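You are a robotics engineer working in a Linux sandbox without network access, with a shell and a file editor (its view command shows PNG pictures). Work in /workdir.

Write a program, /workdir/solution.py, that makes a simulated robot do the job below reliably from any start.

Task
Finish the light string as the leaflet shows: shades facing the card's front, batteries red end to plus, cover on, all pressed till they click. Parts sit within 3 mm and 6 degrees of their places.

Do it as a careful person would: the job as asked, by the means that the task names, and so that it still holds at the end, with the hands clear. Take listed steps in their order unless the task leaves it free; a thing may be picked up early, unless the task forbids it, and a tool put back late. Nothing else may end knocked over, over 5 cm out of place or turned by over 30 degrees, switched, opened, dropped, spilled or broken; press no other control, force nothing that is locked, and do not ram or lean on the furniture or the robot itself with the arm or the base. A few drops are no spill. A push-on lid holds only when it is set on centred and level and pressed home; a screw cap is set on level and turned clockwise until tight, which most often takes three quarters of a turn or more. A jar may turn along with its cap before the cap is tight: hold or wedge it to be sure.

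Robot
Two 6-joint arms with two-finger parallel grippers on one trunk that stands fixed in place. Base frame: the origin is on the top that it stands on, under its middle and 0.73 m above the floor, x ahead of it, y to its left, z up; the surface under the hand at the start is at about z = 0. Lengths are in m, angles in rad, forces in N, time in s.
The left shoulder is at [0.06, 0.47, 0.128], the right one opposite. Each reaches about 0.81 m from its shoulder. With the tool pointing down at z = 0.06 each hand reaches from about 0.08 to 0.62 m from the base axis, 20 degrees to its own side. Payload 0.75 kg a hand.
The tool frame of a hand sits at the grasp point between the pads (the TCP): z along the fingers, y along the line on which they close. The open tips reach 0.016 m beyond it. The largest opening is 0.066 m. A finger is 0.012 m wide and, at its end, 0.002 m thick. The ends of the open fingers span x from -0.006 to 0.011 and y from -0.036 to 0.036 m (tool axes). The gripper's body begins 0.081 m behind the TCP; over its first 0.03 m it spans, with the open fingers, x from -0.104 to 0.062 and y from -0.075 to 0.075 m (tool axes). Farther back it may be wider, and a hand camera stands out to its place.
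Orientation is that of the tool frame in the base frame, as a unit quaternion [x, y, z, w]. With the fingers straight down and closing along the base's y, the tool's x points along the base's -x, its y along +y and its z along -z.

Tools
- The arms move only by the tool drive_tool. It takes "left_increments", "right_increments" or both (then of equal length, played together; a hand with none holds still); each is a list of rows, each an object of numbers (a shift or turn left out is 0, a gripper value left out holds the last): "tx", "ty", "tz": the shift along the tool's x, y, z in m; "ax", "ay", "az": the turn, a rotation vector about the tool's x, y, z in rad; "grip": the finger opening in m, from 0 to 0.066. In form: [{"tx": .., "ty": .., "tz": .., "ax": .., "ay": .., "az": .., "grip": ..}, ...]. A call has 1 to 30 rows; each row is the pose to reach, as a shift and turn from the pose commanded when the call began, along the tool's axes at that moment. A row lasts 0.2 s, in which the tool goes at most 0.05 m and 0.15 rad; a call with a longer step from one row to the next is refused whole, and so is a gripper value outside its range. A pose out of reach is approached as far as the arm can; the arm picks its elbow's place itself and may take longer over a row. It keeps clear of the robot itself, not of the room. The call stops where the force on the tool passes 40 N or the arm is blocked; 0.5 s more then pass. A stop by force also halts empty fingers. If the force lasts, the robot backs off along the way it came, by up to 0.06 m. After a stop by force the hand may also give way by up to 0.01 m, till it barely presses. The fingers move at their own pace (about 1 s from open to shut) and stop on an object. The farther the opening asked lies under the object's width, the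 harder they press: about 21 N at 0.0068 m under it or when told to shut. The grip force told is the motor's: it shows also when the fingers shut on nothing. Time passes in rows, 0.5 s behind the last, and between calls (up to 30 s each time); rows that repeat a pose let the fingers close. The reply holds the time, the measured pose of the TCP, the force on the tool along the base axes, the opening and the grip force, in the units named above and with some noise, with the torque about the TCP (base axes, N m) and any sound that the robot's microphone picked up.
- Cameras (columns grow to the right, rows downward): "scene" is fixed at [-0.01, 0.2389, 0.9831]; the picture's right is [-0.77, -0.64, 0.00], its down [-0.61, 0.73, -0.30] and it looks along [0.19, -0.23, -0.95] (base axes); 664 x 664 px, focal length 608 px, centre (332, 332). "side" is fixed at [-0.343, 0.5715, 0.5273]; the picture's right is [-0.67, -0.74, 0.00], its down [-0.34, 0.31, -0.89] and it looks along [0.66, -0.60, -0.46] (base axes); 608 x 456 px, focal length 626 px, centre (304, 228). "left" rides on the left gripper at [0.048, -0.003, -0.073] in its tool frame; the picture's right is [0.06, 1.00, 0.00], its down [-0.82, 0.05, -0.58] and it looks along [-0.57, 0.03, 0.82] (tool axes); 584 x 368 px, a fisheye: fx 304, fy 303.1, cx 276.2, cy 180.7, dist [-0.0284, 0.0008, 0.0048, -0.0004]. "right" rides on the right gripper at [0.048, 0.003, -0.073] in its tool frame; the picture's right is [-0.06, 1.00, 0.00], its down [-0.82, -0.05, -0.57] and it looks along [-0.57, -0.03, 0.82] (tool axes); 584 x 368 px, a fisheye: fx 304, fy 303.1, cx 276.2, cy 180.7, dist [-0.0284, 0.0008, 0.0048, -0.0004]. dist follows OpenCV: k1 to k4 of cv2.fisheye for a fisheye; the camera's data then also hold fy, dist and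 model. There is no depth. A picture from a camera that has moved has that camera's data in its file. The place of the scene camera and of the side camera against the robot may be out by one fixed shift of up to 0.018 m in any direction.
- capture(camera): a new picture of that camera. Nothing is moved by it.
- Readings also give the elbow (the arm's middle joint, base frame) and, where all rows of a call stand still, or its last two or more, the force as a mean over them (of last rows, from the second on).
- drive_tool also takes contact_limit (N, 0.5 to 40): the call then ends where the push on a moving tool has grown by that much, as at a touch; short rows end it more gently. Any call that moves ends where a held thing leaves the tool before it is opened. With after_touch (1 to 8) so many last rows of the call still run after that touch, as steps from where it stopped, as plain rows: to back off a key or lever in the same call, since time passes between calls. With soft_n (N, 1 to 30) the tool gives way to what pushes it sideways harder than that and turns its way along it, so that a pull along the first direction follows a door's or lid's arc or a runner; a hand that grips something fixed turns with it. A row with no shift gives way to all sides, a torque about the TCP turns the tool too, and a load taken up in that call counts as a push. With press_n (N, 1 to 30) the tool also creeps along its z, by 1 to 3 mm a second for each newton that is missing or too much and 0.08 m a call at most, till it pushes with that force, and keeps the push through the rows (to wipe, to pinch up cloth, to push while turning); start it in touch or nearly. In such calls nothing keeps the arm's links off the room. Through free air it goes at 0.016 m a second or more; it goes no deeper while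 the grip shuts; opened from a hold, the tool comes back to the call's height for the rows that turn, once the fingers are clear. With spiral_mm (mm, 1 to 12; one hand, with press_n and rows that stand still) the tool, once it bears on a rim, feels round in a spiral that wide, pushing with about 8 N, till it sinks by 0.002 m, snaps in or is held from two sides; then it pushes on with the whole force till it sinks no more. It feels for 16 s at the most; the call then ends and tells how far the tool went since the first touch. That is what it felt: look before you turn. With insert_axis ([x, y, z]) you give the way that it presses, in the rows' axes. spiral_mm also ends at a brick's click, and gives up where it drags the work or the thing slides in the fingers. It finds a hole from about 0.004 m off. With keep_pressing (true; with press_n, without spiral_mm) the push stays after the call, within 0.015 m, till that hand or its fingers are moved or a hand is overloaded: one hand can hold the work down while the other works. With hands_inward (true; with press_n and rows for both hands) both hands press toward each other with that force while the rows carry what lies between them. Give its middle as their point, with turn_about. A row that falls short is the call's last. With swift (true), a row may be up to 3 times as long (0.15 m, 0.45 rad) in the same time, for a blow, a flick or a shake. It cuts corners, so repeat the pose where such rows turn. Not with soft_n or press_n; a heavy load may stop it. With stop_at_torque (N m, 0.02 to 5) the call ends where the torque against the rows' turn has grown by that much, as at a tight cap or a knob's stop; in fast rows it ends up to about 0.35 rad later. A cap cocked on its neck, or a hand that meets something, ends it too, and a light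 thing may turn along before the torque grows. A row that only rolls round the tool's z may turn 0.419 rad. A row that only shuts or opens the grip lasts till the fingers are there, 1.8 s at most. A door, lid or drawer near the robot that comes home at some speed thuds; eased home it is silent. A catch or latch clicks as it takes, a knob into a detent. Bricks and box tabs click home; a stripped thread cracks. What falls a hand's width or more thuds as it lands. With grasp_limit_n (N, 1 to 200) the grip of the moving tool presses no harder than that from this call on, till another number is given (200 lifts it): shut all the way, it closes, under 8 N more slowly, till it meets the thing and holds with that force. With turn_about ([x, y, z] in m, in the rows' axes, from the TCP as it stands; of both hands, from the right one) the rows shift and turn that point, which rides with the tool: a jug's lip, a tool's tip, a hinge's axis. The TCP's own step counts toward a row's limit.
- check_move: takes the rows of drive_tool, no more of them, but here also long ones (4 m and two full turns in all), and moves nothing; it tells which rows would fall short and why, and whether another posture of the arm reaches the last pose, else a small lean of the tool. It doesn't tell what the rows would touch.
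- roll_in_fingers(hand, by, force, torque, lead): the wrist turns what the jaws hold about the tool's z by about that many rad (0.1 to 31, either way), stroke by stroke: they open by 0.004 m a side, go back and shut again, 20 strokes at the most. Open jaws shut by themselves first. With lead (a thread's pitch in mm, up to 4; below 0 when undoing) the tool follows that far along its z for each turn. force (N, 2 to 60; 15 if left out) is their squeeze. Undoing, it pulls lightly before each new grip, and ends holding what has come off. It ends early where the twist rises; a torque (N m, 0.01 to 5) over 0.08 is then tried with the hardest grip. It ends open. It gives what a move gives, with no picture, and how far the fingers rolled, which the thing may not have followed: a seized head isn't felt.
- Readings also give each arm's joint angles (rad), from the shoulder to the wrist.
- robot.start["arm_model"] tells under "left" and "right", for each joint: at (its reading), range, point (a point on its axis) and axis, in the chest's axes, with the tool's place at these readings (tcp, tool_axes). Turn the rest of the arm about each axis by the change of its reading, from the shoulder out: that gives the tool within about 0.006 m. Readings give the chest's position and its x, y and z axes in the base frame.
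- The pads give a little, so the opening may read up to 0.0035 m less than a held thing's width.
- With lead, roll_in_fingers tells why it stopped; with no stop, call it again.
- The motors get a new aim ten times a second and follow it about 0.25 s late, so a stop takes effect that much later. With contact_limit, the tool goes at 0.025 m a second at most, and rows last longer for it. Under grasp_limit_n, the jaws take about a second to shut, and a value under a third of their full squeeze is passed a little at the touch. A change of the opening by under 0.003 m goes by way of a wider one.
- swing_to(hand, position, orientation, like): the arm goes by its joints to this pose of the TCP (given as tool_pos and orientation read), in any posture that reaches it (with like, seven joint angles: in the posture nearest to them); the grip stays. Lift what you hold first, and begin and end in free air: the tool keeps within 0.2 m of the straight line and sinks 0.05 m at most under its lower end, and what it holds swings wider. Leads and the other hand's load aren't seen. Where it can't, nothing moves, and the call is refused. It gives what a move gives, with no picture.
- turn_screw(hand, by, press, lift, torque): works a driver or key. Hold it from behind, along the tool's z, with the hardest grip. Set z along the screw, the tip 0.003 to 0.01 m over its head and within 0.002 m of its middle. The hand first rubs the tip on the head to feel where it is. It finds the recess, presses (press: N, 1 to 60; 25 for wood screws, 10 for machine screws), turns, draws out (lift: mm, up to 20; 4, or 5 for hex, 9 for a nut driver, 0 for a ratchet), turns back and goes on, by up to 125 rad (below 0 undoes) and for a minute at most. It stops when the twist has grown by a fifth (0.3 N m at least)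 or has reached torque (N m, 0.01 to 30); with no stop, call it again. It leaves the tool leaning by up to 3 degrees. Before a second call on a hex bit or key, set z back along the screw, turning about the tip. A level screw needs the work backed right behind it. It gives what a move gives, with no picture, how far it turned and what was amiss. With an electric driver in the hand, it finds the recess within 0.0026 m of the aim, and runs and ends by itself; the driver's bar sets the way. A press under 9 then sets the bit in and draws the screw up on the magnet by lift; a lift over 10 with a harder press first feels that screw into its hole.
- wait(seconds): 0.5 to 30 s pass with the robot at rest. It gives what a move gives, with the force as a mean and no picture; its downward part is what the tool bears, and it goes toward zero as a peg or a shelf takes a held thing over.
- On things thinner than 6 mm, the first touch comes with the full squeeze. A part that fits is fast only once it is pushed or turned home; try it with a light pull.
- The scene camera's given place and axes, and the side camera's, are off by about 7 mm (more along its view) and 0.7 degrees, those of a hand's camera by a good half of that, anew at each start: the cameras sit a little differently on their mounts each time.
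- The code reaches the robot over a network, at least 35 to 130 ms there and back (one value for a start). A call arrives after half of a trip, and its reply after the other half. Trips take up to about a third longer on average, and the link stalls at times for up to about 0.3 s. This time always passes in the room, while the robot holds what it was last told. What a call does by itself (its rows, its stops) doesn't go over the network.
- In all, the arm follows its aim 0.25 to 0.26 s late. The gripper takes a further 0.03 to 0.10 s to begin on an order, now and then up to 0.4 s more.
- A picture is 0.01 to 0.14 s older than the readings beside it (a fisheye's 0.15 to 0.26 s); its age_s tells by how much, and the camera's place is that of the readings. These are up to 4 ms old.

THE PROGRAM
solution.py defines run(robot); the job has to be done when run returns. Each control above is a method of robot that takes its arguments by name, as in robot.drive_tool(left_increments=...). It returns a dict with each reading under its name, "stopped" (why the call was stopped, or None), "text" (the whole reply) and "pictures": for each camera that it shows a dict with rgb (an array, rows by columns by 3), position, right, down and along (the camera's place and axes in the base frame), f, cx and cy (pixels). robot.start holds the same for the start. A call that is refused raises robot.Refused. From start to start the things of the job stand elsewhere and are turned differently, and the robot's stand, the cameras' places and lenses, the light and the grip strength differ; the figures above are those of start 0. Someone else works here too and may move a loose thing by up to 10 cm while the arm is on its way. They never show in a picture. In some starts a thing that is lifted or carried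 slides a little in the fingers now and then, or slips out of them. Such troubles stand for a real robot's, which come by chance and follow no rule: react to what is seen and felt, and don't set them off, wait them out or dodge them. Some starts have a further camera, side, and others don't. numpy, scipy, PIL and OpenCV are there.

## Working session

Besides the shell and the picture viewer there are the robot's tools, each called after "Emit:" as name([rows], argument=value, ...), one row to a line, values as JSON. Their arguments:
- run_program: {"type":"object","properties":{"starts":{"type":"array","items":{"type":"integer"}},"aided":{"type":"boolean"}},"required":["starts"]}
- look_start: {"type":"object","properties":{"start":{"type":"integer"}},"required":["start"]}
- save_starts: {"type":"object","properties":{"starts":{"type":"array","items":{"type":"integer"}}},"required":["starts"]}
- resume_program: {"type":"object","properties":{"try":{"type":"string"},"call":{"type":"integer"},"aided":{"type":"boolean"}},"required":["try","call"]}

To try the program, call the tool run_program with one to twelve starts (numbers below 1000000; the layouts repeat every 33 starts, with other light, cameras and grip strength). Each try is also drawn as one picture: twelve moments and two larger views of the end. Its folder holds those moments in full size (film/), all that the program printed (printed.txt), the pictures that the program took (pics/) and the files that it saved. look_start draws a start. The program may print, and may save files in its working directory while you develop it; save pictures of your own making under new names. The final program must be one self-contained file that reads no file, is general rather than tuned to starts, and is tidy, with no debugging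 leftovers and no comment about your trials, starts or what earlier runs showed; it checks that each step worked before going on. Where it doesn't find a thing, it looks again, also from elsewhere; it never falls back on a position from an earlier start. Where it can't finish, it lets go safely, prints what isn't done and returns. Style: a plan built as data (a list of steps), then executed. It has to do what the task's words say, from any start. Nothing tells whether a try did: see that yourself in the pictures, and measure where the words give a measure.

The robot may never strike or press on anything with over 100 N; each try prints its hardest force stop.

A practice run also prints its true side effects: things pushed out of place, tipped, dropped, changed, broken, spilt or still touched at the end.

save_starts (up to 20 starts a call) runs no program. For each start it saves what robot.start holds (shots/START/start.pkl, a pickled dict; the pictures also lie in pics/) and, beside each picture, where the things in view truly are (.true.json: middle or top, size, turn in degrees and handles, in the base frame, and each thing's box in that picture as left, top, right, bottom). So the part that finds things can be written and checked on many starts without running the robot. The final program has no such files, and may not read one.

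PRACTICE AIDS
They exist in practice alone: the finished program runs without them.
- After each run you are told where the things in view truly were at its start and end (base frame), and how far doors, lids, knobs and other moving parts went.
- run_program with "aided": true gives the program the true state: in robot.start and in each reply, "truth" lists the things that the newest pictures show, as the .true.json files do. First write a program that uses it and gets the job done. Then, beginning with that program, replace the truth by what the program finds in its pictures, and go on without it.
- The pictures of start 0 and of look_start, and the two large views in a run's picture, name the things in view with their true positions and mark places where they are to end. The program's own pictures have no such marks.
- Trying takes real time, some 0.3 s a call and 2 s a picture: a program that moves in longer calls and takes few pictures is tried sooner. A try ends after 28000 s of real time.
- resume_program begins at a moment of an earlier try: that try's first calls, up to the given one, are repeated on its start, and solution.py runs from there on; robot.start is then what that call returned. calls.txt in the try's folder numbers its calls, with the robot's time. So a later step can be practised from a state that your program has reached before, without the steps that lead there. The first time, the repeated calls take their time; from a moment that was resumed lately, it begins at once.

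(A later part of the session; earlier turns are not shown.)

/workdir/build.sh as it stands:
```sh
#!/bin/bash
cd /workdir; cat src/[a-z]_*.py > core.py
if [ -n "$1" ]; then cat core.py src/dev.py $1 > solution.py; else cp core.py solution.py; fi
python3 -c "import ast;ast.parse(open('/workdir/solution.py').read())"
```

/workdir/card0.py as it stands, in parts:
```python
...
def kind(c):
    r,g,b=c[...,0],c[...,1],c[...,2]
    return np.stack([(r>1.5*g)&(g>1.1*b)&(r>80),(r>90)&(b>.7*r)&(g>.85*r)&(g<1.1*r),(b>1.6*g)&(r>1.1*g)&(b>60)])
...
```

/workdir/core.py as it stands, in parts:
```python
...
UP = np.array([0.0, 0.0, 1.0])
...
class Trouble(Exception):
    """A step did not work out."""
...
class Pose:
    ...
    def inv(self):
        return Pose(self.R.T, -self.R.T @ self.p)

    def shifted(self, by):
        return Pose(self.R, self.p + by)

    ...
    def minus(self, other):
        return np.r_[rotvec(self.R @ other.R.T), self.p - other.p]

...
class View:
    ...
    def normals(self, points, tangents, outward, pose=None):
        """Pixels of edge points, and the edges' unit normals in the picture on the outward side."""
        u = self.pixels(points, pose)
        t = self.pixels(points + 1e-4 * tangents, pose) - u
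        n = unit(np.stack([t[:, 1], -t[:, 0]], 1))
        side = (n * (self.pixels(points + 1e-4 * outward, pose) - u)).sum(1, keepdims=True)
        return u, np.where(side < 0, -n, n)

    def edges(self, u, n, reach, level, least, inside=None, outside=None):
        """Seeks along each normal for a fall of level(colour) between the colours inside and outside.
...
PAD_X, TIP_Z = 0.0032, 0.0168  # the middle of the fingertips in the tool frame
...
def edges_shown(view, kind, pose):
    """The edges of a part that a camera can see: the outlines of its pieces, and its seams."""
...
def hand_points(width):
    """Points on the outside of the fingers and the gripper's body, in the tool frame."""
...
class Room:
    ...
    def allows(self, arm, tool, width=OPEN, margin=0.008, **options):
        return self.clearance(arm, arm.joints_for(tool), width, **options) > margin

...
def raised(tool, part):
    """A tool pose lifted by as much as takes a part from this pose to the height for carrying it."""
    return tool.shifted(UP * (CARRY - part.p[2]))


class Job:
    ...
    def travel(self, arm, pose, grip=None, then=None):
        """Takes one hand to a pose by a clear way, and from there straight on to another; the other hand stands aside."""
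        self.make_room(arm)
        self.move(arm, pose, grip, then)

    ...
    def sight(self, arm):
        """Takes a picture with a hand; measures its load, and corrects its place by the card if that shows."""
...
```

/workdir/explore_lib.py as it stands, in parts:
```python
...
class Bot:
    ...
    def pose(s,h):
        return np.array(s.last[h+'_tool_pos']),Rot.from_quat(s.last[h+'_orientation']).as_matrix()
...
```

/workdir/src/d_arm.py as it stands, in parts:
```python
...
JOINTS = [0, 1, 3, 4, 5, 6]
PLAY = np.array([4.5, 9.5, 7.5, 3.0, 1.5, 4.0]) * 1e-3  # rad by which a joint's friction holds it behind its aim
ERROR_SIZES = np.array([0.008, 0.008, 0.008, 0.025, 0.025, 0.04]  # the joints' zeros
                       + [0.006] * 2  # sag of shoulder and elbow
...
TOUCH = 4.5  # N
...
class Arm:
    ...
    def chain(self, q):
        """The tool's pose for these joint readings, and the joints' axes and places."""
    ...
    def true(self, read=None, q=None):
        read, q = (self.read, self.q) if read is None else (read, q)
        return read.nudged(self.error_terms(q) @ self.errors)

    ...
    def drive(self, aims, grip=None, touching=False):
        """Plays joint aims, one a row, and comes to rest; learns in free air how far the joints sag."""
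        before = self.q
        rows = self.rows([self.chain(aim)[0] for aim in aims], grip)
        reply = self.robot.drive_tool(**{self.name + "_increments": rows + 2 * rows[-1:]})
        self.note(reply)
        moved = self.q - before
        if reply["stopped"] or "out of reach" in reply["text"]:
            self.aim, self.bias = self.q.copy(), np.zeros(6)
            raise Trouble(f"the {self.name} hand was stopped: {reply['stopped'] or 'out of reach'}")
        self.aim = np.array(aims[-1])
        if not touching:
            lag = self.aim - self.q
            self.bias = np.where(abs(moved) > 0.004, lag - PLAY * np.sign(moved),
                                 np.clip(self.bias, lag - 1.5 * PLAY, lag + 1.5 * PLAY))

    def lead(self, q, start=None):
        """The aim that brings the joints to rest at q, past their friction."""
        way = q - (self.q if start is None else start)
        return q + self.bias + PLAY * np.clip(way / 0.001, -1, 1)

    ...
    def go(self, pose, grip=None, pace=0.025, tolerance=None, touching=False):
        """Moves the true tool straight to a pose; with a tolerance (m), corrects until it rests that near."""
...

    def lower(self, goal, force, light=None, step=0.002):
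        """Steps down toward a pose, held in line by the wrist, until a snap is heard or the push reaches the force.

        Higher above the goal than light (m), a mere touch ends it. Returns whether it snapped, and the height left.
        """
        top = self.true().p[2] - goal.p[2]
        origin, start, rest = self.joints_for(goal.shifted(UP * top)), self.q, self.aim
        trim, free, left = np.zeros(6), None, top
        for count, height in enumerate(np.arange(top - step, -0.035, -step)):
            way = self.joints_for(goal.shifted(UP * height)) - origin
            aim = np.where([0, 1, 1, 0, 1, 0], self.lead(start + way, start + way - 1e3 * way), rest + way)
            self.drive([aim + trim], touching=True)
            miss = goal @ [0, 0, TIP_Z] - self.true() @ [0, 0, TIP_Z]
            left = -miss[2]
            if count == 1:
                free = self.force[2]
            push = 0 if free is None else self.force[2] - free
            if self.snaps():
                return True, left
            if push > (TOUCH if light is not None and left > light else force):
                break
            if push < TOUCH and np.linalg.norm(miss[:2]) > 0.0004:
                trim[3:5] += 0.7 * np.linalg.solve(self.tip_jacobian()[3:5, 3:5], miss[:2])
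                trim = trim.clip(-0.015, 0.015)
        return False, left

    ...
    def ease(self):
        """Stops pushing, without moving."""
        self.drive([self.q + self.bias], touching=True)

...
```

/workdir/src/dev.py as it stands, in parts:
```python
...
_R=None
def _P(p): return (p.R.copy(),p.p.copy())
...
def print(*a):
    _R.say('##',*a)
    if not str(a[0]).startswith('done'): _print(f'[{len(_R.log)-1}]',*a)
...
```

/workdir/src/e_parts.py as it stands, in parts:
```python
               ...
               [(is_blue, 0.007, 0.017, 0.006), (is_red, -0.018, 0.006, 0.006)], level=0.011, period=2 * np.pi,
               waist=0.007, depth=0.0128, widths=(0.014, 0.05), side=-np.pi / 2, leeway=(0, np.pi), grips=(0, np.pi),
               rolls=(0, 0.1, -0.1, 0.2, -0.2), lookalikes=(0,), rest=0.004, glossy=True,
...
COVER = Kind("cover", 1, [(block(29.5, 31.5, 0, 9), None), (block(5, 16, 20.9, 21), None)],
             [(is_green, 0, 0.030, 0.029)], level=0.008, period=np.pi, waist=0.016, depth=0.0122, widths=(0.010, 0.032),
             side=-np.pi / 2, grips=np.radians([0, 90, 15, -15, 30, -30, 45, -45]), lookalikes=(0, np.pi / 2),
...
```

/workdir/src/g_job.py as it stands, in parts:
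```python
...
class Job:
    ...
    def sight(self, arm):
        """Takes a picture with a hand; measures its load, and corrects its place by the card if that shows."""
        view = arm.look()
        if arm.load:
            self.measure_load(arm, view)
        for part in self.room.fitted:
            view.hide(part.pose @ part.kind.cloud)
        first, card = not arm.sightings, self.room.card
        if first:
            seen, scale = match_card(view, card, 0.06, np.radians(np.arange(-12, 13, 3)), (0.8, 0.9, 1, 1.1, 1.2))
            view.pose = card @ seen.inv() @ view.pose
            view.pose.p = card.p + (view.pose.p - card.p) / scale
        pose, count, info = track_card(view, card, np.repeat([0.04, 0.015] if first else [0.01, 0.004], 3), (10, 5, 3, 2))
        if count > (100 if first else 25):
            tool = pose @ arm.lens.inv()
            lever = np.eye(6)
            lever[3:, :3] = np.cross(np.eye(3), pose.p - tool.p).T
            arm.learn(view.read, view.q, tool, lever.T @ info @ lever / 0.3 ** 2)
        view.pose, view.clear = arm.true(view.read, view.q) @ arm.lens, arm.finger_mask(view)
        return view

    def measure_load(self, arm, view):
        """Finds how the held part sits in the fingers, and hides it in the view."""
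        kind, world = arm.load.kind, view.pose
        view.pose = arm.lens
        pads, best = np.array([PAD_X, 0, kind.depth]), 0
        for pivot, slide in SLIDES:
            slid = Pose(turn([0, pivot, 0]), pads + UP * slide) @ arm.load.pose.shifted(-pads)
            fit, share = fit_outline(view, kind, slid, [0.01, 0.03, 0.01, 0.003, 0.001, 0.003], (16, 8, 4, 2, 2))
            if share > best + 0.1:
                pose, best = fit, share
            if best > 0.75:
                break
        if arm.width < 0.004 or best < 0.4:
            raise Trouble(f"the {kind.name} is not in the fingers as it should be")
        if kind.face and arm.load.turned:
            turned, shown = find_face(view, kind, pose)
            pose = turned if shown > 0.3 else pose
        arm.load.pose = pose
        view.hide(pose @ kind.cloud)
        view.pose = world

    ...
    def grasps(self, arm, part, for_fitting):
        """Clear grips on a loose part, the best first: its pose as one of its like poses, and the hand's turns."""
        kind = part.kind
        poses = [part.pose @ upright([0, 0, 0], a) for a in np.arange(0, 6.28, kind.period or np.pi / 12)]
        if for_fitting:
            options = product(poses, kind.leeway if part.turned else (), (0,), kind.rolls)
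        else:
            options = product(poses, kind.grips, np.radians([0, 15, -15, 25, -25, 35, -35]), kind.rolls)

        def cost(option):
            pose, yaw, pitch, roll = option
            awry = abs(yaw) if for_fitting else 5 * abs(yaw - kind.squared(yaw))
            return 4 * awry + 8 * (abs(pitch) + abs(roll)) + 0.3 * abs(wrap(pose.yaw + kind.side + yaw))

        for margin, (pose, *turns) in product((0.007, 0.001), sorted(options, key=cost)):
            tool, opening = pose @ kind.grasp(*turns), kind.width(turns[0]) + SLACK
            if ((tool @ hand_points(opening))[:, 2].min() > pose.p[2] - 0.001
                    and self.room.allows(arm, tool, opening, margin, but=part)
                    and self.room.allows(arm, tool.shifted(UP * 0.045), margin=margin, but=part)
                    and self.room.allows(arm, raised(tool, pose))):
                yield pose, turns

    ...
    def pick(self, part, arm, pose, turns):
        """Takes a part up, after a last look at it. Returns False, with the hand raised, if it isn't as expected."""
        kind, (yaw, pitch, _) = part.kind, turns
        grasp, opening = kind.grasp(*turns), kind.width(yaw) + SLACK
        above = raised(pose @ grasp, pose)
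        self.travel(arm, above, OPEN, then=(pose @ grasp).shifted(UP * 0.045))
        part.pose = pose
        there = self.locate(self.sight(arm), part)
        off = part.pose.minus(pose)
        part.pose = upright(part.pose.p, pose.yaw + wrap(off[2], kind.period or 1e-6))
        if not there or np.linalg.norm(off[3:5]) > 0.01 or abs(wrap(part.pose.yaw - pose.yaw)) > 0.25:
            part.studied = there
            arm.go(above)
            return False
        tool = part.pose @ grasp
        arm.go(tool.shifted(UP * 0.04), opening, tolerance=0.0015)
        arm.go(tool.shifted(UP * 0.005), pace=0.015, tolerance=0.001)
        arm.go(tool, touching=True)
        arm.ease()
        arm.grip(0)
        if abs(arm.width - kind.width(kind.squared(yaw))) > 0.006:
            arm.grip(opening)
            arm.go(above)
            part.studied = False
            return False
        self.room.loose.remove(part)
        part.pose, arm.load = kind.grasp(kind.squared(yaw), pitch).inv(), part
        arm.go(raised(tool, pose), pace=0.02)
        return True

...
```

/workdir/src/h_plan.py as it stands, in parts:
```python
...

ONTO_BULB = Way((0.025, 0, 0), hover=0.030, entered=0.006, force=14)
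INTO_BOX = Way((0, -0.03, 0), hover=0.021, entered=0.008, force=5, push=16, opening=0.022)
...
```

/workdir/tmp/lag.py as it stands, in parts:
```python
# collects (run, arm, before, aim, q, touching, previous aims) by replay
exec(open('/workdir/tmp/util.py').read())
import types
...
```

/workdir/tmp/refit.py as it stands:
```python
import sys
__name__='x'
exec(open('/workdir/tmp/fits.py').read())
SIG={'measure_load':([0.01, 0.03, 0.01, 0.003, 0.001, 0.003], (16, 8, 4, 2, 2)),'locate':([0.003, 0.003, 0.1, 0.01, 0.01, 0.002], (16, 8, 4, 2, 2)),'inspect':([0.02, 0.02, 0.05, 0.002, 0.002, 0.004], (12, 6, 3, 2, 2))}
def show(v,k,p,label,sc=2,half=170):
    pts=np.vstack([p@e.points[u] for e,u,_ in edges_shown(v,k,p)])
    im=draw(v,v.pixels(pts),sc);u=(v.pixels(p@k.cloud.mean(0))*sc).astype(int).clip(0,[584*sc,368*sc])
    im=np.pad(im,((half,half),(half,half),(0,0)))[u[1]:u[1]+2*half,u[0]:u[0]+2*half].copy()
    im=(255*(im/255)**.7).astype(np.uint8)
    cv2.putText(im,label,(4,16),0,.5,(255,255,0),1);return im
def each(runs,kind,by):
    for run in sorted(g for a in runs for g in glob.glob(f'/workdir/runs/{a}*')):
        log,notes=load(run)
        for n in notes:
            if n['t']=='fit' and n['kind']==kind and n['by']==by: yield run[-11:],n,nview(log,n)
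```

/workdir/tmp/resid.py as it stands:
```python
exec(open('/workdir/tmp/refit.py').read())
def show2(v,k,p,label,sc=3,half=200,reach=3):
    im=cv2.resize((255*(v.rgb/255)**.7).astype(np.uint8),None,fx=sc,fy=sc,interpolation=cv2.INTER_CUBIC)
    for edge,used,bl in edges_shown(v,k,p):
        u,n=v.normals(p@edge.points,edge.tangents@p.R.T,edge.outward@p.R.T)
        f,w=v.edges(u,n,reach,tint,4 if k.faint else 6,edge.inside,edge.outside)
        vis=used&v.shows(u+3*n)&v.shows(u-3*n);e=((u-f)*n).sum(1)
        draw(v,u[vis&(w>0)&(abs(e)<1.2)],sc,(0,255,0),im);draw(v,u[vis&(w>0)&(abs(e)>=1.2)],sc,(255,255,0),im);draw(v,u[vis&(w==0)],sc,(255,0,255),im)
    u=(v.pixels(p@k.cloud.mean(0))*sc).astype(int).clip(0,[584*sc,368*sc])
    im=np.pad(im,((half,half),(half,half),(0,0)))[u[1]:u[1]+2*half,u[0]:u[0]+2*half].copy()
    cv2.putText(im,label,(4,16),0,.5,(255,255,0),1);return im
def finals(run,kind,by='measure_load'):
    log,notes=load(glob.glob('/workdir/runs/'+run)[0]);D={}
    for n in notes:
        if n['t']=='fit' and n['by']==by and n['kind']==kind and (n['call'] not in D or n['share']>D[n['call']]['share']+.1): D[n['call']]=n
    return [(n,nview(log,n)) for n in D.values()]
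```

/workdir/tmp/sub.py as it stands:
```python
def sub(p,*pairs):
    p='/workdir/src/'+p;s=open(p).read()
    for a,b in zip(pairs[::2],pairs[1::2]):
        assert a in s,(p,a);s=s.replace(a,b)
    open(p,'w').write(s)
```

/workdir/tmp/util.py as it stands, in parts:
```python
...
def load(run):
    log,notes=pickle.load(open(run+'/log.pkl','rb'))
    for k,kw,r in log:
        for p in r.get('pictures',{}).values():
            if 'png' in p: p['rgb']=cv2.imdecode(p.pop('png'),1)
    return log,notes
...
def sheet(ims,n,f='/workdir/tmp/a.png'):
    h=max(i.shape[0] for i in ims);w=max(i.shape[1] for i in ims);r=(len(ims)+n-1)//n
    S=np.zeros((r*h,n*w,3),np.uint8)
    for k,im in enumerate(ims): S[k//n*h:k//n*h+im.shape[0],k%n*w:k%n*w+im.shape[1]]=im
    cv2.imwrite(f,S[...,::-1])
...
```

```bash
cd /workdir && rm -f tmp/a.png && python3 - <<'E'
exec(open('/workdir/tmp/util.py').read())
log,notes=load('/workdir/runs/014_start8')
cs=[i for i in range(141,215) if log[i][0]=='capture']
print(cs)
sheet([cv2.putText(log[i][2]['pictures']['left']['rgb'].copy(),str(i),(4,16),0,.5,(255,255,0),1) for i in cs[:4]],2)
for n in notes:
    if n['t']=='card' and 141<=n['call']<=240: print(n['call'],n['count'],Pose(*n['cam']).minus(Pose(*n['prior']))*1000)
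E
grep -n "heard\|lower" runs/014_start8/trace.txt | sed -n 3,14p | cut -c1-120
```

```text
[141, 160, 183, 211]
141 150 [ 0.64 -2.93 -0.75 -0.2  -0.29  0.04]
160 51 [-32.29 -22.13   2.3   -3.16   6.83 -15.66]
183 59 [-37.21 -14.48   4.58  -3.25   3.39  -9.23]
211 154 [-4.24 10.26 -5.8   2.92 -2.1   6.06]
233 151 [-1.72  9.98 -1.92  1.81 -1.01  1.9 ]
101:[112]     ['heard: snap']
102:[112]   lower True left -0.4 miss [ 0.2 -0.9  0.4] z [47.3 45.2 44.9 42.5 40.5 38.6 38.2 36.8 35.9] Fz [ 0.8 -0.6  0
124:[156]   lower False left 7.8 miss [-1.3 -0.7 -7.8] z [68.5 66.6 63.1 62.  60.8 57.9 56.9 55.7 54.5] Fz [3.1 1.1 1.8 
141:[174]   lower False left 16.6 miss [  0.2  -1.5 -16.6] z [73.7 70.4 68.4 66.3 65.1 64.8 64. ] Fz [1.4 0.4 1.6 1.6 4.
158:[203]   lower False left 11.4 miss [  0.8   0.1 -11.4] z [76.3 74.4 72.1 70.5 68.8 67.  65.4 63.7 63.4] Fz [0.8 0.  
175:[229]   lower False left 12.5 miss [ -1.3  -0.5 -12.5] z [73.8 72.1 70.3 65.7 64.9 64.4 63.8 63.5 62.9] Fz [1.  2.  
192:[250]   lower False left 14.4 miss [ -0.7  -0.1 -14.4] z [74.6 73.3 70.9 69.3 66.5 65.2 64.2 64.  63.7] Fz [ 2.2  2.
212:[262]   lower False left 2.7 miss [-0.1  1.4 -2.7] z [37.9 35.7 34.2 33.7] Fz [ 6.6 11.7 13.4 21.1]
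225:[298]   lower False left 11.8 miss [ -0.2   0.2 -11.8] z [70.2 68.4 66.6 64.9 61.8 59.  58.8 58.5 58.1] Fz [1.  1.4 
229:[320]   lower False left 14.0 miss [ -1.2   0.5 -14. ] z [74.4 73.5 71.8 70.2 66.7 62.9 62.7 60.8 59.2] Fz [2.  0.5 
233:[339]   lower False left 13.7 miss [ -1.9   1.6 -13.7] z [69.8 68.9 67.6 66.6 63.9 63.4 60.7 59.4 58.2] Fz [ 1.1  0.
237:[370]     ['heard: snap']
```

View /workdir/tmp/a.png

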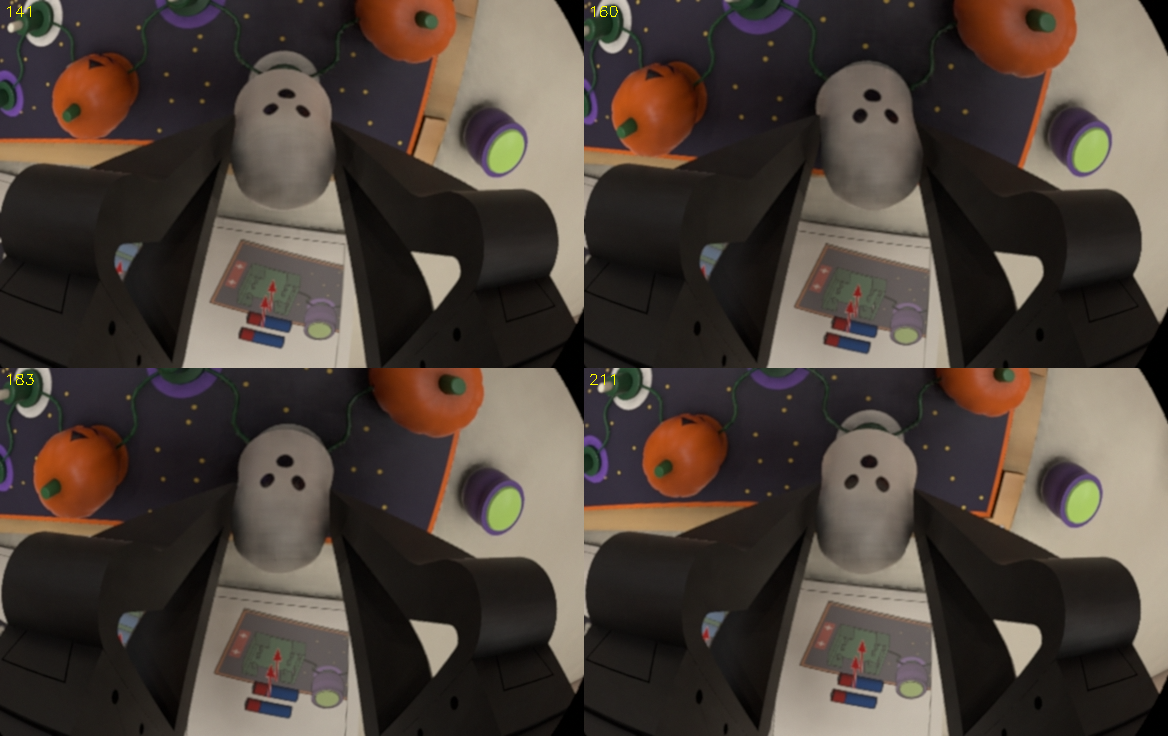

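```bash
cd /workdir
python3 - <<'E'
exec(open('/workdir/tmp/util.py').read())
rows=[]
for run in sorted(glob.glob('/workdir/runs/01[45]_*')):
    log,notes=pickle.load(open(run+'/log.pkl','rb'));k={'left':0,'right':0}
    for n in notes:
        if n['t']=='card' and n['arm']:
            d=Pose(*n['cam']).minus(Pose(*n['prior']));k[n['arm']]+=1
            if k[n['arm']]>1 and n['count']>25: rows.append((k[n['arm']],n['count'],np.linalg.norm(d[:3])*1000,np.linalg.norm(d[3:])*1000,run[-11:],n['call']))
R=np.array([r[:4] for r in rows])
for lo,hi in((25,50),(50,80),(80,120),(120,200),(200,999)):
    s=(R[:,1]>lo)&(R[:,1]<=hi);print(lo,hi,s.sum(),'rot',np.percentile(R[s,2],[50,90,99,100]),'shift',np.percentile(R[s,3],[50,90,99,100]))
print([ (r[0],r[1],round(r[2]),round(r[3],1),r[4],r[5]) for r in rows if r[3]>7 or r[2]>28])
E
cat runs/01[34]_*/trace.txt | awk '/SET_ON/{on=1} /PRESS|SET_DOWN|ADJUST|PICK/{on=0} /fit measure_load/{k=$4} /  lower False/{if(on&&k!="battery")printf "%s:%s ",substr(k,1,3),$5}'; echo
```

```text
25 50 119 rot [1.42 4.16 7.08 9.42] shift [0.36 1.81 3.26 3.94]
50 80 223 rot [ 1.86  6.89 11.55 40.19] shift [ 0.59  2.21  5.12 17.38]
80 120 141 rot [ 3.19  8.15 12.89 14.57] shift [0.94 2.24 5.96 8.12]
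120 200 172 rot [ 3.1   8.12 19.59 27.15] shift [0.73 1.96 4.29 7.05]
200 999 177 rot [ 2.62  5.14  9.36 10.08] shift [0.7  1.47 2.7  3.56]
[(12, 51, 39, np.float64(17.4), '/014_start8', 160), (13, 59, 40, np.float64(10.4), '/014_start8', 183), (14, 154, 13, np.float64(7.0), '/014_start8', 211), (13, 85, 8, np.float64(8.1), '/015_start9', 142)]
cov:4.8 cov:5.1 cov:4.8 cov:4.7 pum:12.2 pum:13.8 gho:13.5 gho:14.5 cau:12.8 cau:14.3 cau:12.8 cau:11.8 gho:13.0 gho:13.3 cov:6.4 cov:7.1 cov:5.1 cov:8.4 cov:2.3 cau:12.7 cau:12.8 cau:12.6 cov:7.2 cov:7.7 cov:6.9 cov:6.7 gho:7.8 gho:16.6 gho:11.4 gho:12.5 gho:14.4 gho:11.8 gho:14.0 gho:13.7 pum:12.7 
```

```bash
cd /workdir && python3 - <<'E'
exec(open('tmp/sub.py').read())
sub('d_arm.py',
"PLAY = np.array([4.5, 9.5, 7.5, 3.0, 1.5, 4.0]) * 1e-3  # rad by which a joint's friction holds it behind its aim\n",
"PLAY = np.array([4.0, 1.3, 7.5, 2.4, 1.3, 3.8]) * 1e-3  # rad by which a joint's friction holds it behind its aim\nPLAY_PER_REACH = np.array([0, 0.023, 0, 0, 0, 0])  # and more of that for each metre from the shoulder\n",
"""            lag = self.aim - self.q
            self.bias = np.where(abs(moved) > 0.004, lag - PLAY * np.sign(moved),
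                                 np.clip(self.bias, lag - 1.5 * PLAY, lag + 1.5 * PLAY))
""",
"""            lag, play = self.aim - self.q, self.play(self.q)
            self.bias = np.where(abs(moved) > 0.004, lag - play * np.sign(moved),
                                 np.clip(self.bias, lag - 1.5 * play, lag + 1.5 * play))

    def play(self, q):
        return PLAY + PLAY_PER_REACH * np.linalg.norm((self.chain(q)[0].p - self.shoulder)[:2])
""",
"return q + self.bias + PLAY * np.clip","return q + self.bias + self.play(q) * np.clip",
"def lower(self, goal, force, light=None, step=0.002):","def lower(self, goal, force, light=None, step=0.002, beyond=0.035):",
"np.arange(top - step, -0.035, -step)","np.arange(top - step, -beyond, -step)",
"            if push < TOUCH and np.linalg.norm(miss[:2]) > 0.0004:","            if push < TOUCH and (light is None or left > light + 0.003) and np.linalg.norm(miss[:2]) > 0.0004:")
sub('e_parts.py',
"waist=0.016, depth=0.0122","waist=0.016, depth=0.0105",
"waist=0.007, depth=0.0128","waist=0.007, depth=0.0098")
sub('g_job.py',
"""        arm.go(tool.shifted(UP * 0.005), pace=0.015, tolerance=0.001)
        arm.go(tool, touching=True)
        arm.ease()
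""",
"""        arm.go(tool.shifted(UP * 0.007), pace=0.015, tolerance=0.001)
        arm.lower(tool, TOUCH, beyond=0.005 if kind.lookalikes else 0.0)
        arm.ease()
""",
"""            if ((tool @ hand_points(opening))[:, 2].min() > pose.p[2] - 0.001
                    and self.room.allows(arm, tool, opening, margin, but=part)""",
"""            if (self.room.allows(arm, tool.shifted(UP * 0.003), opening, margin, but=part)""",
"[0.01, 0.03, 0.01, 0.003, 0.001, 0.003]","[0.03 if kind.profile else 0.01, 0.03, 0.01, 0.003, 0.001, 0.003]",
"if best > 0.75:","if best > 0.68:",
"""        if count > (100 if first else 25):
""","""        if count > (100 if first else 25 if np.linalg.norm(pose.p - view.pose.p) < 0.007 else 80):
""",
"""            arm.ease()
        raise Trouble(f"the {part.kind.name} does not go onto its place")""",
"""            arm.ease()
            arm.go(arm.true().shifted(UP * 0.008), touching=True)
        raise Trouble(f"the {part.kind.name} does not go onto its place")""")
sub('h_plan.py',"hover=0.030, entered=0.006","hover=0.030, entered=0.0105")
E
grep -n "rolls" src/*.py | head; sed -n '/def grasp/,/^$/p' src/e_parts.py
```

```text
src/e_parts.py:66:    rolls: tuple = (0.0,)  # the sideways leans of the hand that make no difference to that grip
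src/e_parts.py:111:               rolls=(0, 0.1, -0.1, 0.2, -0.2), lookalikes=(0,), rest=0.004, glossy=True,
src/g_job.py:256:            options = product(poses, kind.leeway if part.turned else (), (0,), kind.rolls)
src/g_job.py:258:            options = product(poses, kind.grips, np.radians([0, 15, -15, 25, -25, 35, -35]), kind.rolls)
    def grasp(self, yaw=0.0, pitch=0.0, roll=0.0):
        """The tool's pose in the part's frame; with no turns it is the grip for fitting the part."""
        dip = 0.005 * abs(np.sin(pitch)) - (TIP_Z - self.depth) * (1 - np.cos(pitch))  # of the fingertips' corners
        tool = hanging(UP * (self.waist + dip), self.side + yaw, pitch, roll)
        return tool.shifted(-tool.R @ [PAD_X, 0, self.depth])
```

```bash
cd /workdir && python3 - <<'E'
exec(open('tmp/sub.py').read())
sub('e_parts.py',
"""        dip = 0.005 * abs(np.sin(pitch)) - (TIP_Z - self.depth) * (1 - np.cos(pitch))  # of the fingertips' corners
""","""        dip = 0.005 * abs(np.sin(pitch)) + 0.016 * abs(np.sin(roll)) - (TIP_Z - self.depth) * (1 - np.cos(pitch))
""",
"""with no turns it is the grip for fitting the part.\"\"\"""","""with no turns it is the grip for fitting the part.

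        A leaning hand grips higher by as much as its lowest corner dips.
        \"\"\"""")
E
cat > exp/probe.py <<'E'
_rng=np.random.default_rng()
_set_on=Job.set_on
def _probe(self,arm,seat,way):
    part=arm.load;name=part.kind.name
    over=raised(seat@part.pose.inv(),seat);first=over.shifted(way.survey)
    self.travel(arm,first if self.room.allows(arm,first,arm.width,bounds_only=True) else over)
    self.sight(arm)
    arm.go(raised(seat@part.pose.inv(),seat))
    stop={'battery':.0085,'cover':.0035}.get(name,.0095)
    for k in range(10 if name=='cover' else 7 if name=='battery' else 4):
        a=_rng.uniform(0,6.283);r=_rng.uniform(.001,.003)*(.8 if name=='cover' else 1)
        off=np.array([r*np.cos(a),r*np.sin(a),0])
        if name=='battery': off[:2]=_rng.uniform(-.002,.002),_rng.uniform(-.003,.002)
        arm.go((seat@part.pose.inv()).shifted(UP*(way.hover+.004)),pace=.015,tolerance=.001)
        self.sight(arm)
        goal=seat.shifted(off)@part.pose.inv()
        arm.go(goal.shifted(UP*way.hover),tolerance=.0005)
        c=len(_R.log);tr=[]
        _d=arm.drive
        def d(*a,**k):
            _d(*a,**k);tr.append(np.r_[((arm.true()@part.pose).p-seat.p)*1000,arm.force])
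        arm.drive=d
        try: arm.lower(goal,TOUCH,way.entered,beyond=-stop+.0021)
        finally: del arm.drive
        _R.notes.append(dict(t='probe',kind=name,arm=arm.name,off=off*1000,tr=np.array(tr),call=c,seat=seat.p,hand=_P(part.pose)))
        arm.ease();arm.go(arm.true().shifted(UP*.008),touching=True)
    arm.go(raised(seat@part.pose.inv(),seat))
    return _set_on(self,arm,seat,way)
Job.set_on=_probe
E
./build.sh exp/probe.py
```

```text
(no output)
```

Emit:
run_program(starts=[14,15,16,17,5,18])

```text
start 14: the program ran to its end; ended at 1369 s after 1143 calls; force stops 0; side effects: none; picture: runs/016_start14/film.png
truly, at the start (base frame, m): pumpkin shade middle [0.104, 0.152, 0.02], turned -50.0 degrees; ghost shade middle [0.192, -0.246, 0.022], turned -148.0 degrees; cauldron shade middle [0.204, 0.349, 0.017], turned -104.0 degrees; pumpkin shade middle [0.371, -0.403, 0.02], turned 23.0 degrees; ghost shade middle [0.365, 0.25, 0.022], turned 172.0 degrees; cauldron shade middle [0.23, 0.256, 0.017], turned -106.0 degrees; battery middle [0.287, -0.287, 0.011], turned -90.0 degrees; battery middle [0.327, -0.287, 0.011], turned -90.0 degrees; battery cover middle [0.233, -0.408, 0.011], turned -59.0 degrees; light string card middle [0.275, -0.01, 0.024], turned -90.0 degrees; leaflet middle [0.539, -0.102, 0.133], turned -84.0 degrees; ball of twine middle [0.207, 0.444, 0.036], turned -95.0 degrees
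truly, at the end (base frame, m): pumpkin shade middle [0.254, 0.15, 0.036], turned -90.0 degrees; ghost shade middle [0.254, -0.034, 0.038], turned -90.0 degrees; cauldron shade middle [0.321, 0.325, 0.017], turned -98.0 degrees; pumpkin shade middle [0.298, 0.012, 0.036], turned -90.0 degrees; ghost shade middle [0.298, 0.104, 0.038], turned -91.0 degrees; cauldron shade middle [0.254, 0.058, 0.033], turned -106.0 degrees; battery middle [0.287, -0.287, 0.011], turned -90.0 degrees; battery middle [0.327, -0.287, 0.011], turned -90.0 degrees; battery cover middle [0.233, -0.408, 0.011], turned -59.0 degrees; ball of twine middle [0.207, 0.444, 0.036], turned -95.0 degrees; leaflet middle [0.539, -0.102, 0.133], turned -84.0 degrees
[661] fit a cauldron on bulb 3: the left hand was stopped: stopped in row 1 (left hand): the held thing left the tool; the commanded pose is now the measured one
[871] fit a cauldron on bulb 6: no loose cauldron is to be seen
[933] fit a cauldron on bulb 6: no loose cauldron is to be seen
[995] fit a cauldron on bulb 6: no loose cauldron is to be seen
[1139] fit a cauldron on bulb 6: no loose cauldron is to be seen
[1143] NOT DONE: fit a cauldron on bulb 6
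[1143] NOT DONE: fit the rear battery
[1143] NOT DONE: fit the front battery
[1143] NOT DONE: fit the cover
calls 1144 pics 150 cpu 56

start 15: the program ran to its end; ended at 1852 s after 1661 calls; force stops 0; side effects: none; picture: runs/016_start15/film.png
truly, at the start (base frame, m): pumpkin shade middle [0.031, 0.274, 0.02], turned 153.0 degrees; ghost shade middle [0.056, -0.142, 0.022], turned -145.0 degrees; cauldron shade middle [0.14, 0.344, 0.017], turned 129.0 degrees; pumpkin shade middle [0.332, -0.295, 0.02], turned -94.0 degrees; ghost shade middle [0.273, 0.317, 0.022], turned -92.0 degrees; cauldron shade middle [0.121, 0.209, 0.017], turned -85.0 degrees; battery middle [0.236, -0.238, 0.011], turned -91.0 degrees; battery middle [0.277, -0.237, 0.011], turned -90.0 degrees; battery cover middle [0.076, -0.25, 0.011], turned -110.0 degrees; leaflet middle [0.436, 0.11, 0.133], turned -88.0 degrees; ball of twine middle [0.227, 0.506, 0.036], turned -93.0 degrees; light string card middle [0.225, 0.04, 0.024], turned -90.0 degrees
truly, at the end (base frame, m): pumpkin shade middle [0.203, 0.2, 0.036], turned -89.0 degrees; ghost shade middle [0.203, 0.016, 0.038], turned -90.0 degrees; cauldron shade middle [0.203, 0.108, 0.033], turned 174.0 degrees; pumpkin shade middle [0.247, 0.062, 0.036], turned -90.0 degrees; ghost shade middle [0.247, 0.154, 0.038], turned -90.0 degrees; cauldron shade middle [0.247, -0.03, 0.033], turned -84.0 degrees; battery middle [0.24, -0.098, 0.022], turned -90.0 degrees; battery middle [0.21, -0.098, 0.022], turned -90.0 degrees; battery cover middle [0.225, -0.098, 0.034], turned 90.0 degrees; ball of twine middle [0.227, 0.506, 0.036], turned -93.0 degrees; leaflet middle [0.436, 0.11, 0.133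], turned -88.0 degrees
[679] fit a cauldron on bulb 3: the left hand was stopped: out of reach
calls 1662 pics 127 cpu 30

start 16: the program ran to its end; ended at 2181 s after 1828 calls; force stops 0; side effects: none; picture: runs/016_start16/film.png
truly, at the start (base frame, m): pumpkin shade middle [0.115, 0.281, 0.02], turned -105.0 degrees; ghost shade middle [0.174, -0.202, 0.022], turned -79.0 degrees; cauldron shade middle [0.223, 0.364, 0.017], turned -98.0 degrees; pumpkin shade middle [0.419, -0.332, 0.02], turned -111.0 degrees; ghost shade middle [0.306, 0.354, 0.022], turned -98.0 degrees; cauldron shade middle [0.213, 0.288, 0.017], turned 76.0 degrees; battery middle [0.287, -0.237, 0.011], turned -90.0 degrees; battery middle [0.327, -0.237, 0.011], turned -90.0 degrees; battery cover middle [0.17, -0.353, 0.011], turned -51.0 degrees; light string card middle [0.275, 0.04, 0.024], turned -90.0 degrees; ball of twine middle [0.257, 0.488, 0.036], turned -81.0 degrees; leaflet middle [0.603, 0.024, 0.133], turned -86.0 degrees
truly, at the end (base frame, m): pumpkin shade middle [0.26, 0.201, 0.038], turned -88.0 degrees; ghost shade middle [0.266, 0.017, 0.04], turned -89.0 degrees; cauldron shade middle [0.263, 0.109, 0.035], turned -97.0 degrees; pumpkin shade middle [0.309, 0.065, 0.04], turned -88.0 degrees; ghost shade middle [0.305, 0.156, 0.043], turned -88.0 degrees; cauldron shade middle [0.312, -0.027, 0.037], turned 76.0 degrees; battery middle [0.292, -0.095, 0.029], turned -88.0 degrees; battery middle [0.327, -0.237, 0.011], turned -90.0 degrees; battery cover middle [0.17, -0.353, 0.011], turned -51.0 degrees; ball of twine middle [0.257, 0.488, 0.036], turned -81.0 degrees
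[1226] fit the rear battery: the battery does not go onto its place
[1234] make the hands free: the right hand was stopped: stopped in row 1 (right hand): the held thing left the tool; the commanded pose is now the measured one
[1237] fit the rear battery: the battery is not in the fingers as it should be
[1526] fit the rear battery: the battery does not go onto its place
[1824] fit the rear battery: the battery does not sit right
[1828] NOT DONE: fit the rear battery
[1828] NOT DONE: fit the front battery
[1828] NOT DONE: fit the cover
calls 1829 pics 123 cpu 28

start 17: the program ran to its end; ended at 1946 s after 1613 calls; force stops 0; side effects: none; picture: runs/016_start17/film.png
truly, at the start (base frame, m): pumpkin shade middle [0.141, 0.183, 0.02], turned -108.0 degrees; ghost shade middle [0.115, -0.183, 0.022], turned -46.0 degrees; cauldron shade middle [0.231, 0.178, 0.017], turned -80.0 degrees; pumpkin shade middle [0.325, -0.429, 0.02], turned -83.0 degrees; ghost shade middle [0.377, 0.278, 0.022], turned -59.0 degrees; cauldron shade middle [0.164, 0.097, 0.017], turned -57.0 degrees; battery middle [0.287, -0.337, 0.011], turned -90.0 degrees; battery middle [0.327, -0.337, 0.011], turned -90.0 degrees; battery cover middle [0.205, -0.459, 0.011], turned -51.0 degrees; light string card middle [0.275, -0.06, 0.024], turned -90.0 degrees; leaflet middle [0.593, 0.011, 0.133], turned -97.0 degrees; ball of twine middle [0.21, 0.404, 0.036], turned -72.0 degrees
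truly, at the end (base frame, m): pumpkin shade middle [0.253, 0.1, 0.036], turned -90.0 degrees; ghost shade middle [0.253, -0.084, 0.038], turned -88.0 degrees; cauldron shade middle [0.253, 0.008, 0.033], turned -140.0 degrees; pumpkin shade middle [0.297, -0.038, 0.036], turned -90.0 degrees; ghost shade middle [0.297, 0.054, 0.038], turned -89.0 degrees; cauldron shade middle [0.297, -0.13, 0.033], turned -57.0 degrees; battery middle [0.29, -0.198, 0.021], turned -90.0 degrees; battery middle [0.26, -0.198, 0.021], turned -90.0 degrees; battery cover middle [0.275, -0.198, 0.034], turned -90.0 degrees; ball of twine middle [0.21, 0.404, 0.036], turned -72.0 degrees
[1388] fit the cover: the right hand was stopped: stopped in row 4 (right hand): the held thing left the tool; the commanded pose is now the measured one
calls 1614 pics 114 cpu 28

start 5: the program ran to its end; ended at 1889 s after 1682 calls; force stops 0; side effects: none; picture: runs/016_start5/film.png
truly, at the start (base frame, m): pumpkin shade middle [0.146, 0.177, 0.02], turned -90.0 degrees; ghost shade middle [0.124, -0.207, 0.022], turned -134.0 degrees; cauldron shade middle [0.231, 0.328, 0.017], turned -74.0 degrees; pumpkin shade middle [0.447, -0.287, 0.02], turned -142.0 degrees; ghost shade middle [0.208, 0.245, 0.022], turned -59.0 degrees; cauldron shade middle [0.302, 0.23, 0.017], turned -69.0 degrees; battery middle [0.287, -0.287, 0.011], turned -90.0 degrees; battery middle [0.327, -0.287, 0.011], turned -90.0 degrees; battery cover middle [0.085, -0.317, 0.011], turned -53.0 degrees; leaflet middle [0.503, 0.121, 0.133], turned -94.0 degrees; light string card middle [0.275, -0.01, 0.024], turned -90.0 degrees; ball of twine middle [0.247, 0.445, 0.036], turned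 -91.0 degrees
truly, at the end (base frame, m): pumpkin shade middle [0.253, 0.149, 0.036], turned -89.0 degrees; ghost shade middle [0.253, -0.035, 0.038], turned -90.0 degrees; cauldron shade middle [0.253, 0.057, 0.033], turned -74.0 degrees; pumpkin shade middle [0.297, 0.012, 0.036], turned -91.0 degrees; ghost shade middle [0.297, 0.104, 0.038], turned -90.0 degrees; cauldron shade middle [0.297, -0.08, 0.033], turned -114.0 degrees; battery middle [0.291, -0.148, 0.021], turned -90.0 degrees; battery middle [0.261, -0.149, 0.021], turned -89.0 degrees; battery cover middle [0.276, -0.149, 0.034], turned -90.0 degrees; ball of twine middle [0.247, 0.445, 0.036], turned -91.0 degrees; leaflet middle [0.503, 0.121, 0.133], turned -94.0 degrees
calls 1683 pics 123 cpu 29

start 18: the program ran to its end; ended at 1951 s after 1677 calls; force stops 0; side effects: none; picture: runs/016_start18/film.png
truly, at the start (base frame, m): pumpkin shade middle [0.038, 0.256, 0.02], turned 50.0 degrees; ghost shade middle [0.075, -0.151, 0.022], turned -145.0 degrees; cauldron shade middle [0.166, 0.286, 0.017], turned -89.0 degrees; pumpkin shade middle [0.356, -0.324, 0.02], turned 71.0 degrees; ghost shade middle [0.27, 0.36, 0.022], turned -39.0 degrees; cauldron shade middle [0.234, 0.276, 0.017], turned -114.0 degrees; battery middle [0.237, -0.237, 0.011], turned -90.0 degrees; battery middle [0.277, -0.237, 0.011], turned -90.0 degrees; battery cover middle [0.12, -0.309, 0.011], turned -85.0 degrees; ball of twine middle [0.21, 0.502, 0.036], turned -76.0 degrees; leaflet middle [0.473, 0.107, 0.133], turned -76.0 degrees; light string card middle [0.225, 0.04, 0.024], turned -90.0 degrees
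truly, at the end (base frame, m): pumpkin shade middle [0.203, 0.2, 0.036], turned -89.0 degrees; ghost shade middle [0.203, 0.016, 0.038], turned -91.0 degrees; cauldron shade middle [0.203, 0.108, 0.033], turned -89.0 degrees; pumpkin shade middle [0.247, 0.062, 0.036], turned -90.0 degrees; ghost shade middle [0.247, 0.154, 0.038], turned -90.0 degrees; cauldron shade middle [0.247, -0.03, 0.033], turned -172.0 degrees; battery middle [0.24, -0.098, 0.022], turned -89.0 degrees; battery middle [0.21, -0.098, 0.021], turned -90.0 degrees; battery cover middle [0.225, -0.098, 0.034], turned 90.0 degrees; ball of twine middle [0.21, 0.502, 0.036], turned -76.0 degrees; leaflet middle [0.473, 0.107, 0.133], turned -76.0 degrees
calls 1678 pics 122 cpu 27
```

```bash
cd /workdir && rm -f tmp/a.png && cat > tmp/probe.py <<'E'
exec(open('/workdir/tmp/util.py').read())
names=['pumpkin','ghost','cauldron','battery','cover'];RIM={'battery':14.5,'cover':5.5};STOP={'battery':8.5,'cover':3.5}
ims={n:np.full((360,360,3),255,np.uint8) for n in names}
for n,im in ims.items():
    for g in range(-4,5):
        c=(120,120,120) if g==0 else (225,225,225)
        cv2.line(im,(180+40*g,0),(180+40*g,360),c);cv2.line(im,(0,180+40*g),(360,180+40*g),c)
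    cv2.putText(im,n+' (right=+x, up=+y, 1mm)',(4,14),0,.45,(0,0,0),1)
for run in sorted(glob.glob('/workdir/runs/016_*')):
    log,notes=pickle.load(open(run+'/log.pkl','rb'))
    for n in notes:
        if n['t']!='probe' or (run.endswith('16') and n['call']>1000): continue
        tr=n['tr'];k=n['kind'];rim=RIM.get(k,15)
        i=np.flatnonzero(tr[:,2]>rim);at=tr[i[-1] if len(i) else 0]
        end=tr[-1];push=end[5]-tr[min(1,len(tr)-1),5]
        ok=end[2]<{'battery':10,'cover':3.9}.get(k,10.8) and push<4.5
        col=(0,160,0) if ok else (255,0,0) if push>=4.5 else (255,160,0)
        p=(int(180+40*at[0]),int(180-40*at[1]));cv2.circle(ims[k],p,5,col,-1 if n['arm']=='left' else 2)
        cv2.putText(ims[k],run.split('start')[1],(p[0]+5,p[1]+3),0,.28,(0,0,0),1)
sheet(list(ims.values()),3)
E
python3 tmp/probe.py
```

```text
(no output)
```

View /workdir/tmp/a.png

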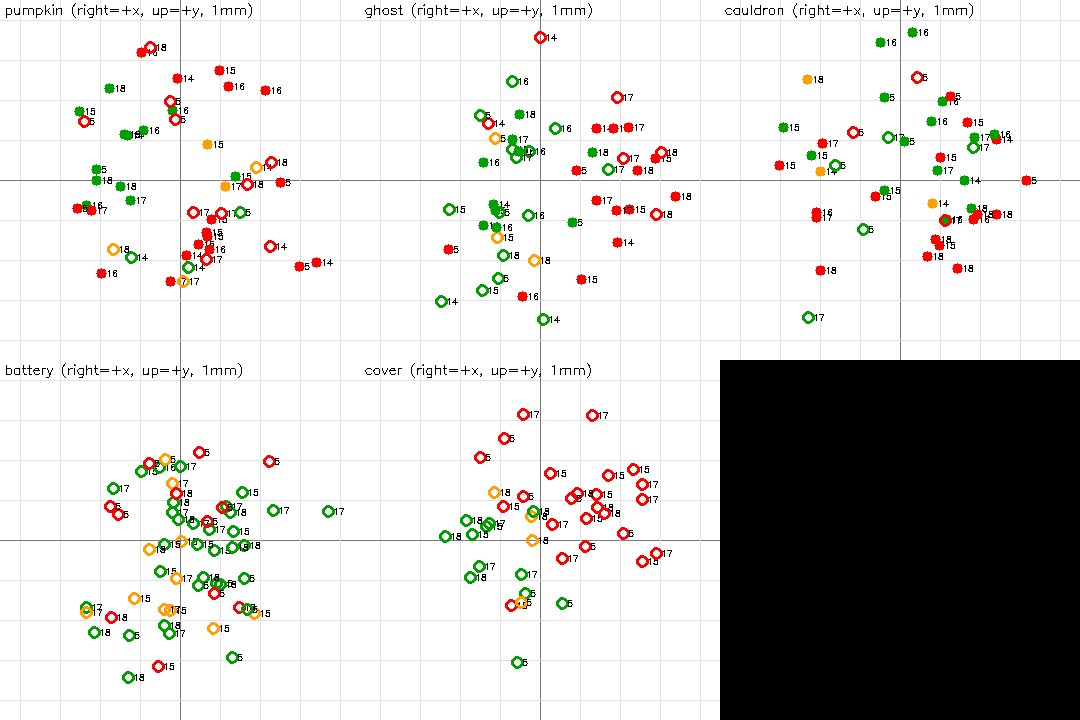

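```bash
cd /workdir
cat > tmp/shape3.py <<'E'
exec(open('/workdir/tmp/resid.py').read())
import collections
for k in ('pumpkin','ghost','cauldron'):
    K=KD[k];acc=collections.defaultdict(list)
    for run,n,v in each(['014_start1','014_start2','014_start3','014_start6','016_start15','016_start18','016_start17'],k,'inspect'):
        p=Pose(*n['guess'])
        if np.linalg.norm(n['pose'][1]-p.p)>.004: continue
        for j,(edge,used,bl) in enumerate(edges_shown(v,K,p)):
            P=p@edge.points;u,nn=v.normals(P,edge.tangents@p.R.T,edge.outward@p.R.T)
            f,w=v.edges(u,nn,3,tint,4 if K.faint else 6,edge.inside,edge.outside)
            e=((f-u)*nn).sum(1)*np.linalg.norm(P-v.pose.p,axis=1)/v.f[0]*1000
            for q,x,ww in zip(edge.points*1000,e,w):
                if ww>0: acc[(j,'near' if q[0]<-.5*np.hypot(*q[:2]) else 'far' if q[0]>.5*np.hypot(*q[:2]) else 'side',int(q[2]//4*4))].append(x)
    print(k,' '.join(f'{a[0]}{a[1]}{a[2]}:{np.median(b):+.2f}({len(b)})' for a,b in sorted(acc.items()) if len(b)>15))
E
python3 tmp/shape3.py
```

```text
pumpkin 0far24:+0.03(50) 0far28:-0.01(397) 0near4:-1.11(393) 0near8:+0.47(105) 0side8:-0.01(120) 0side12:-0.06(147) 0side16:+0.19(69) 0side20:+0.24(182) 0side24:-0.07(144) 1far36:-0.11(109) 1side32:+0.26(26) 1side36:+0.03(127)
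ghost 0far36:+0.34(58) 0far40:+0.27(266) 0near0:+0.96(413) 0side0:+0.18(240) 0side4:-0.19(53) 0side8:-0.59(70) 0side12:-0.68(60) 0side16:-0.69(64) 0side20:-0.48(61) 0side24:-0.35(63) 0side28:-0.14(63) 0side32:-0.19(168) 0side36:+0.13(83)
cauldron 0far28:+0.04(326) 0near0:+0.50(188) 0near4:+0.47(200) 0near8:+0.45(34) 0side8:-0.06(146) 0side12:-0.13(101) 0side16:+0.09(46) 0side20:-0.40(72) 0side24:-0.28(58) 0side28:+0.06(267) 1far28:+0.08(345) 1near28:-0.02(376) 1side28:-0.07(312)
```

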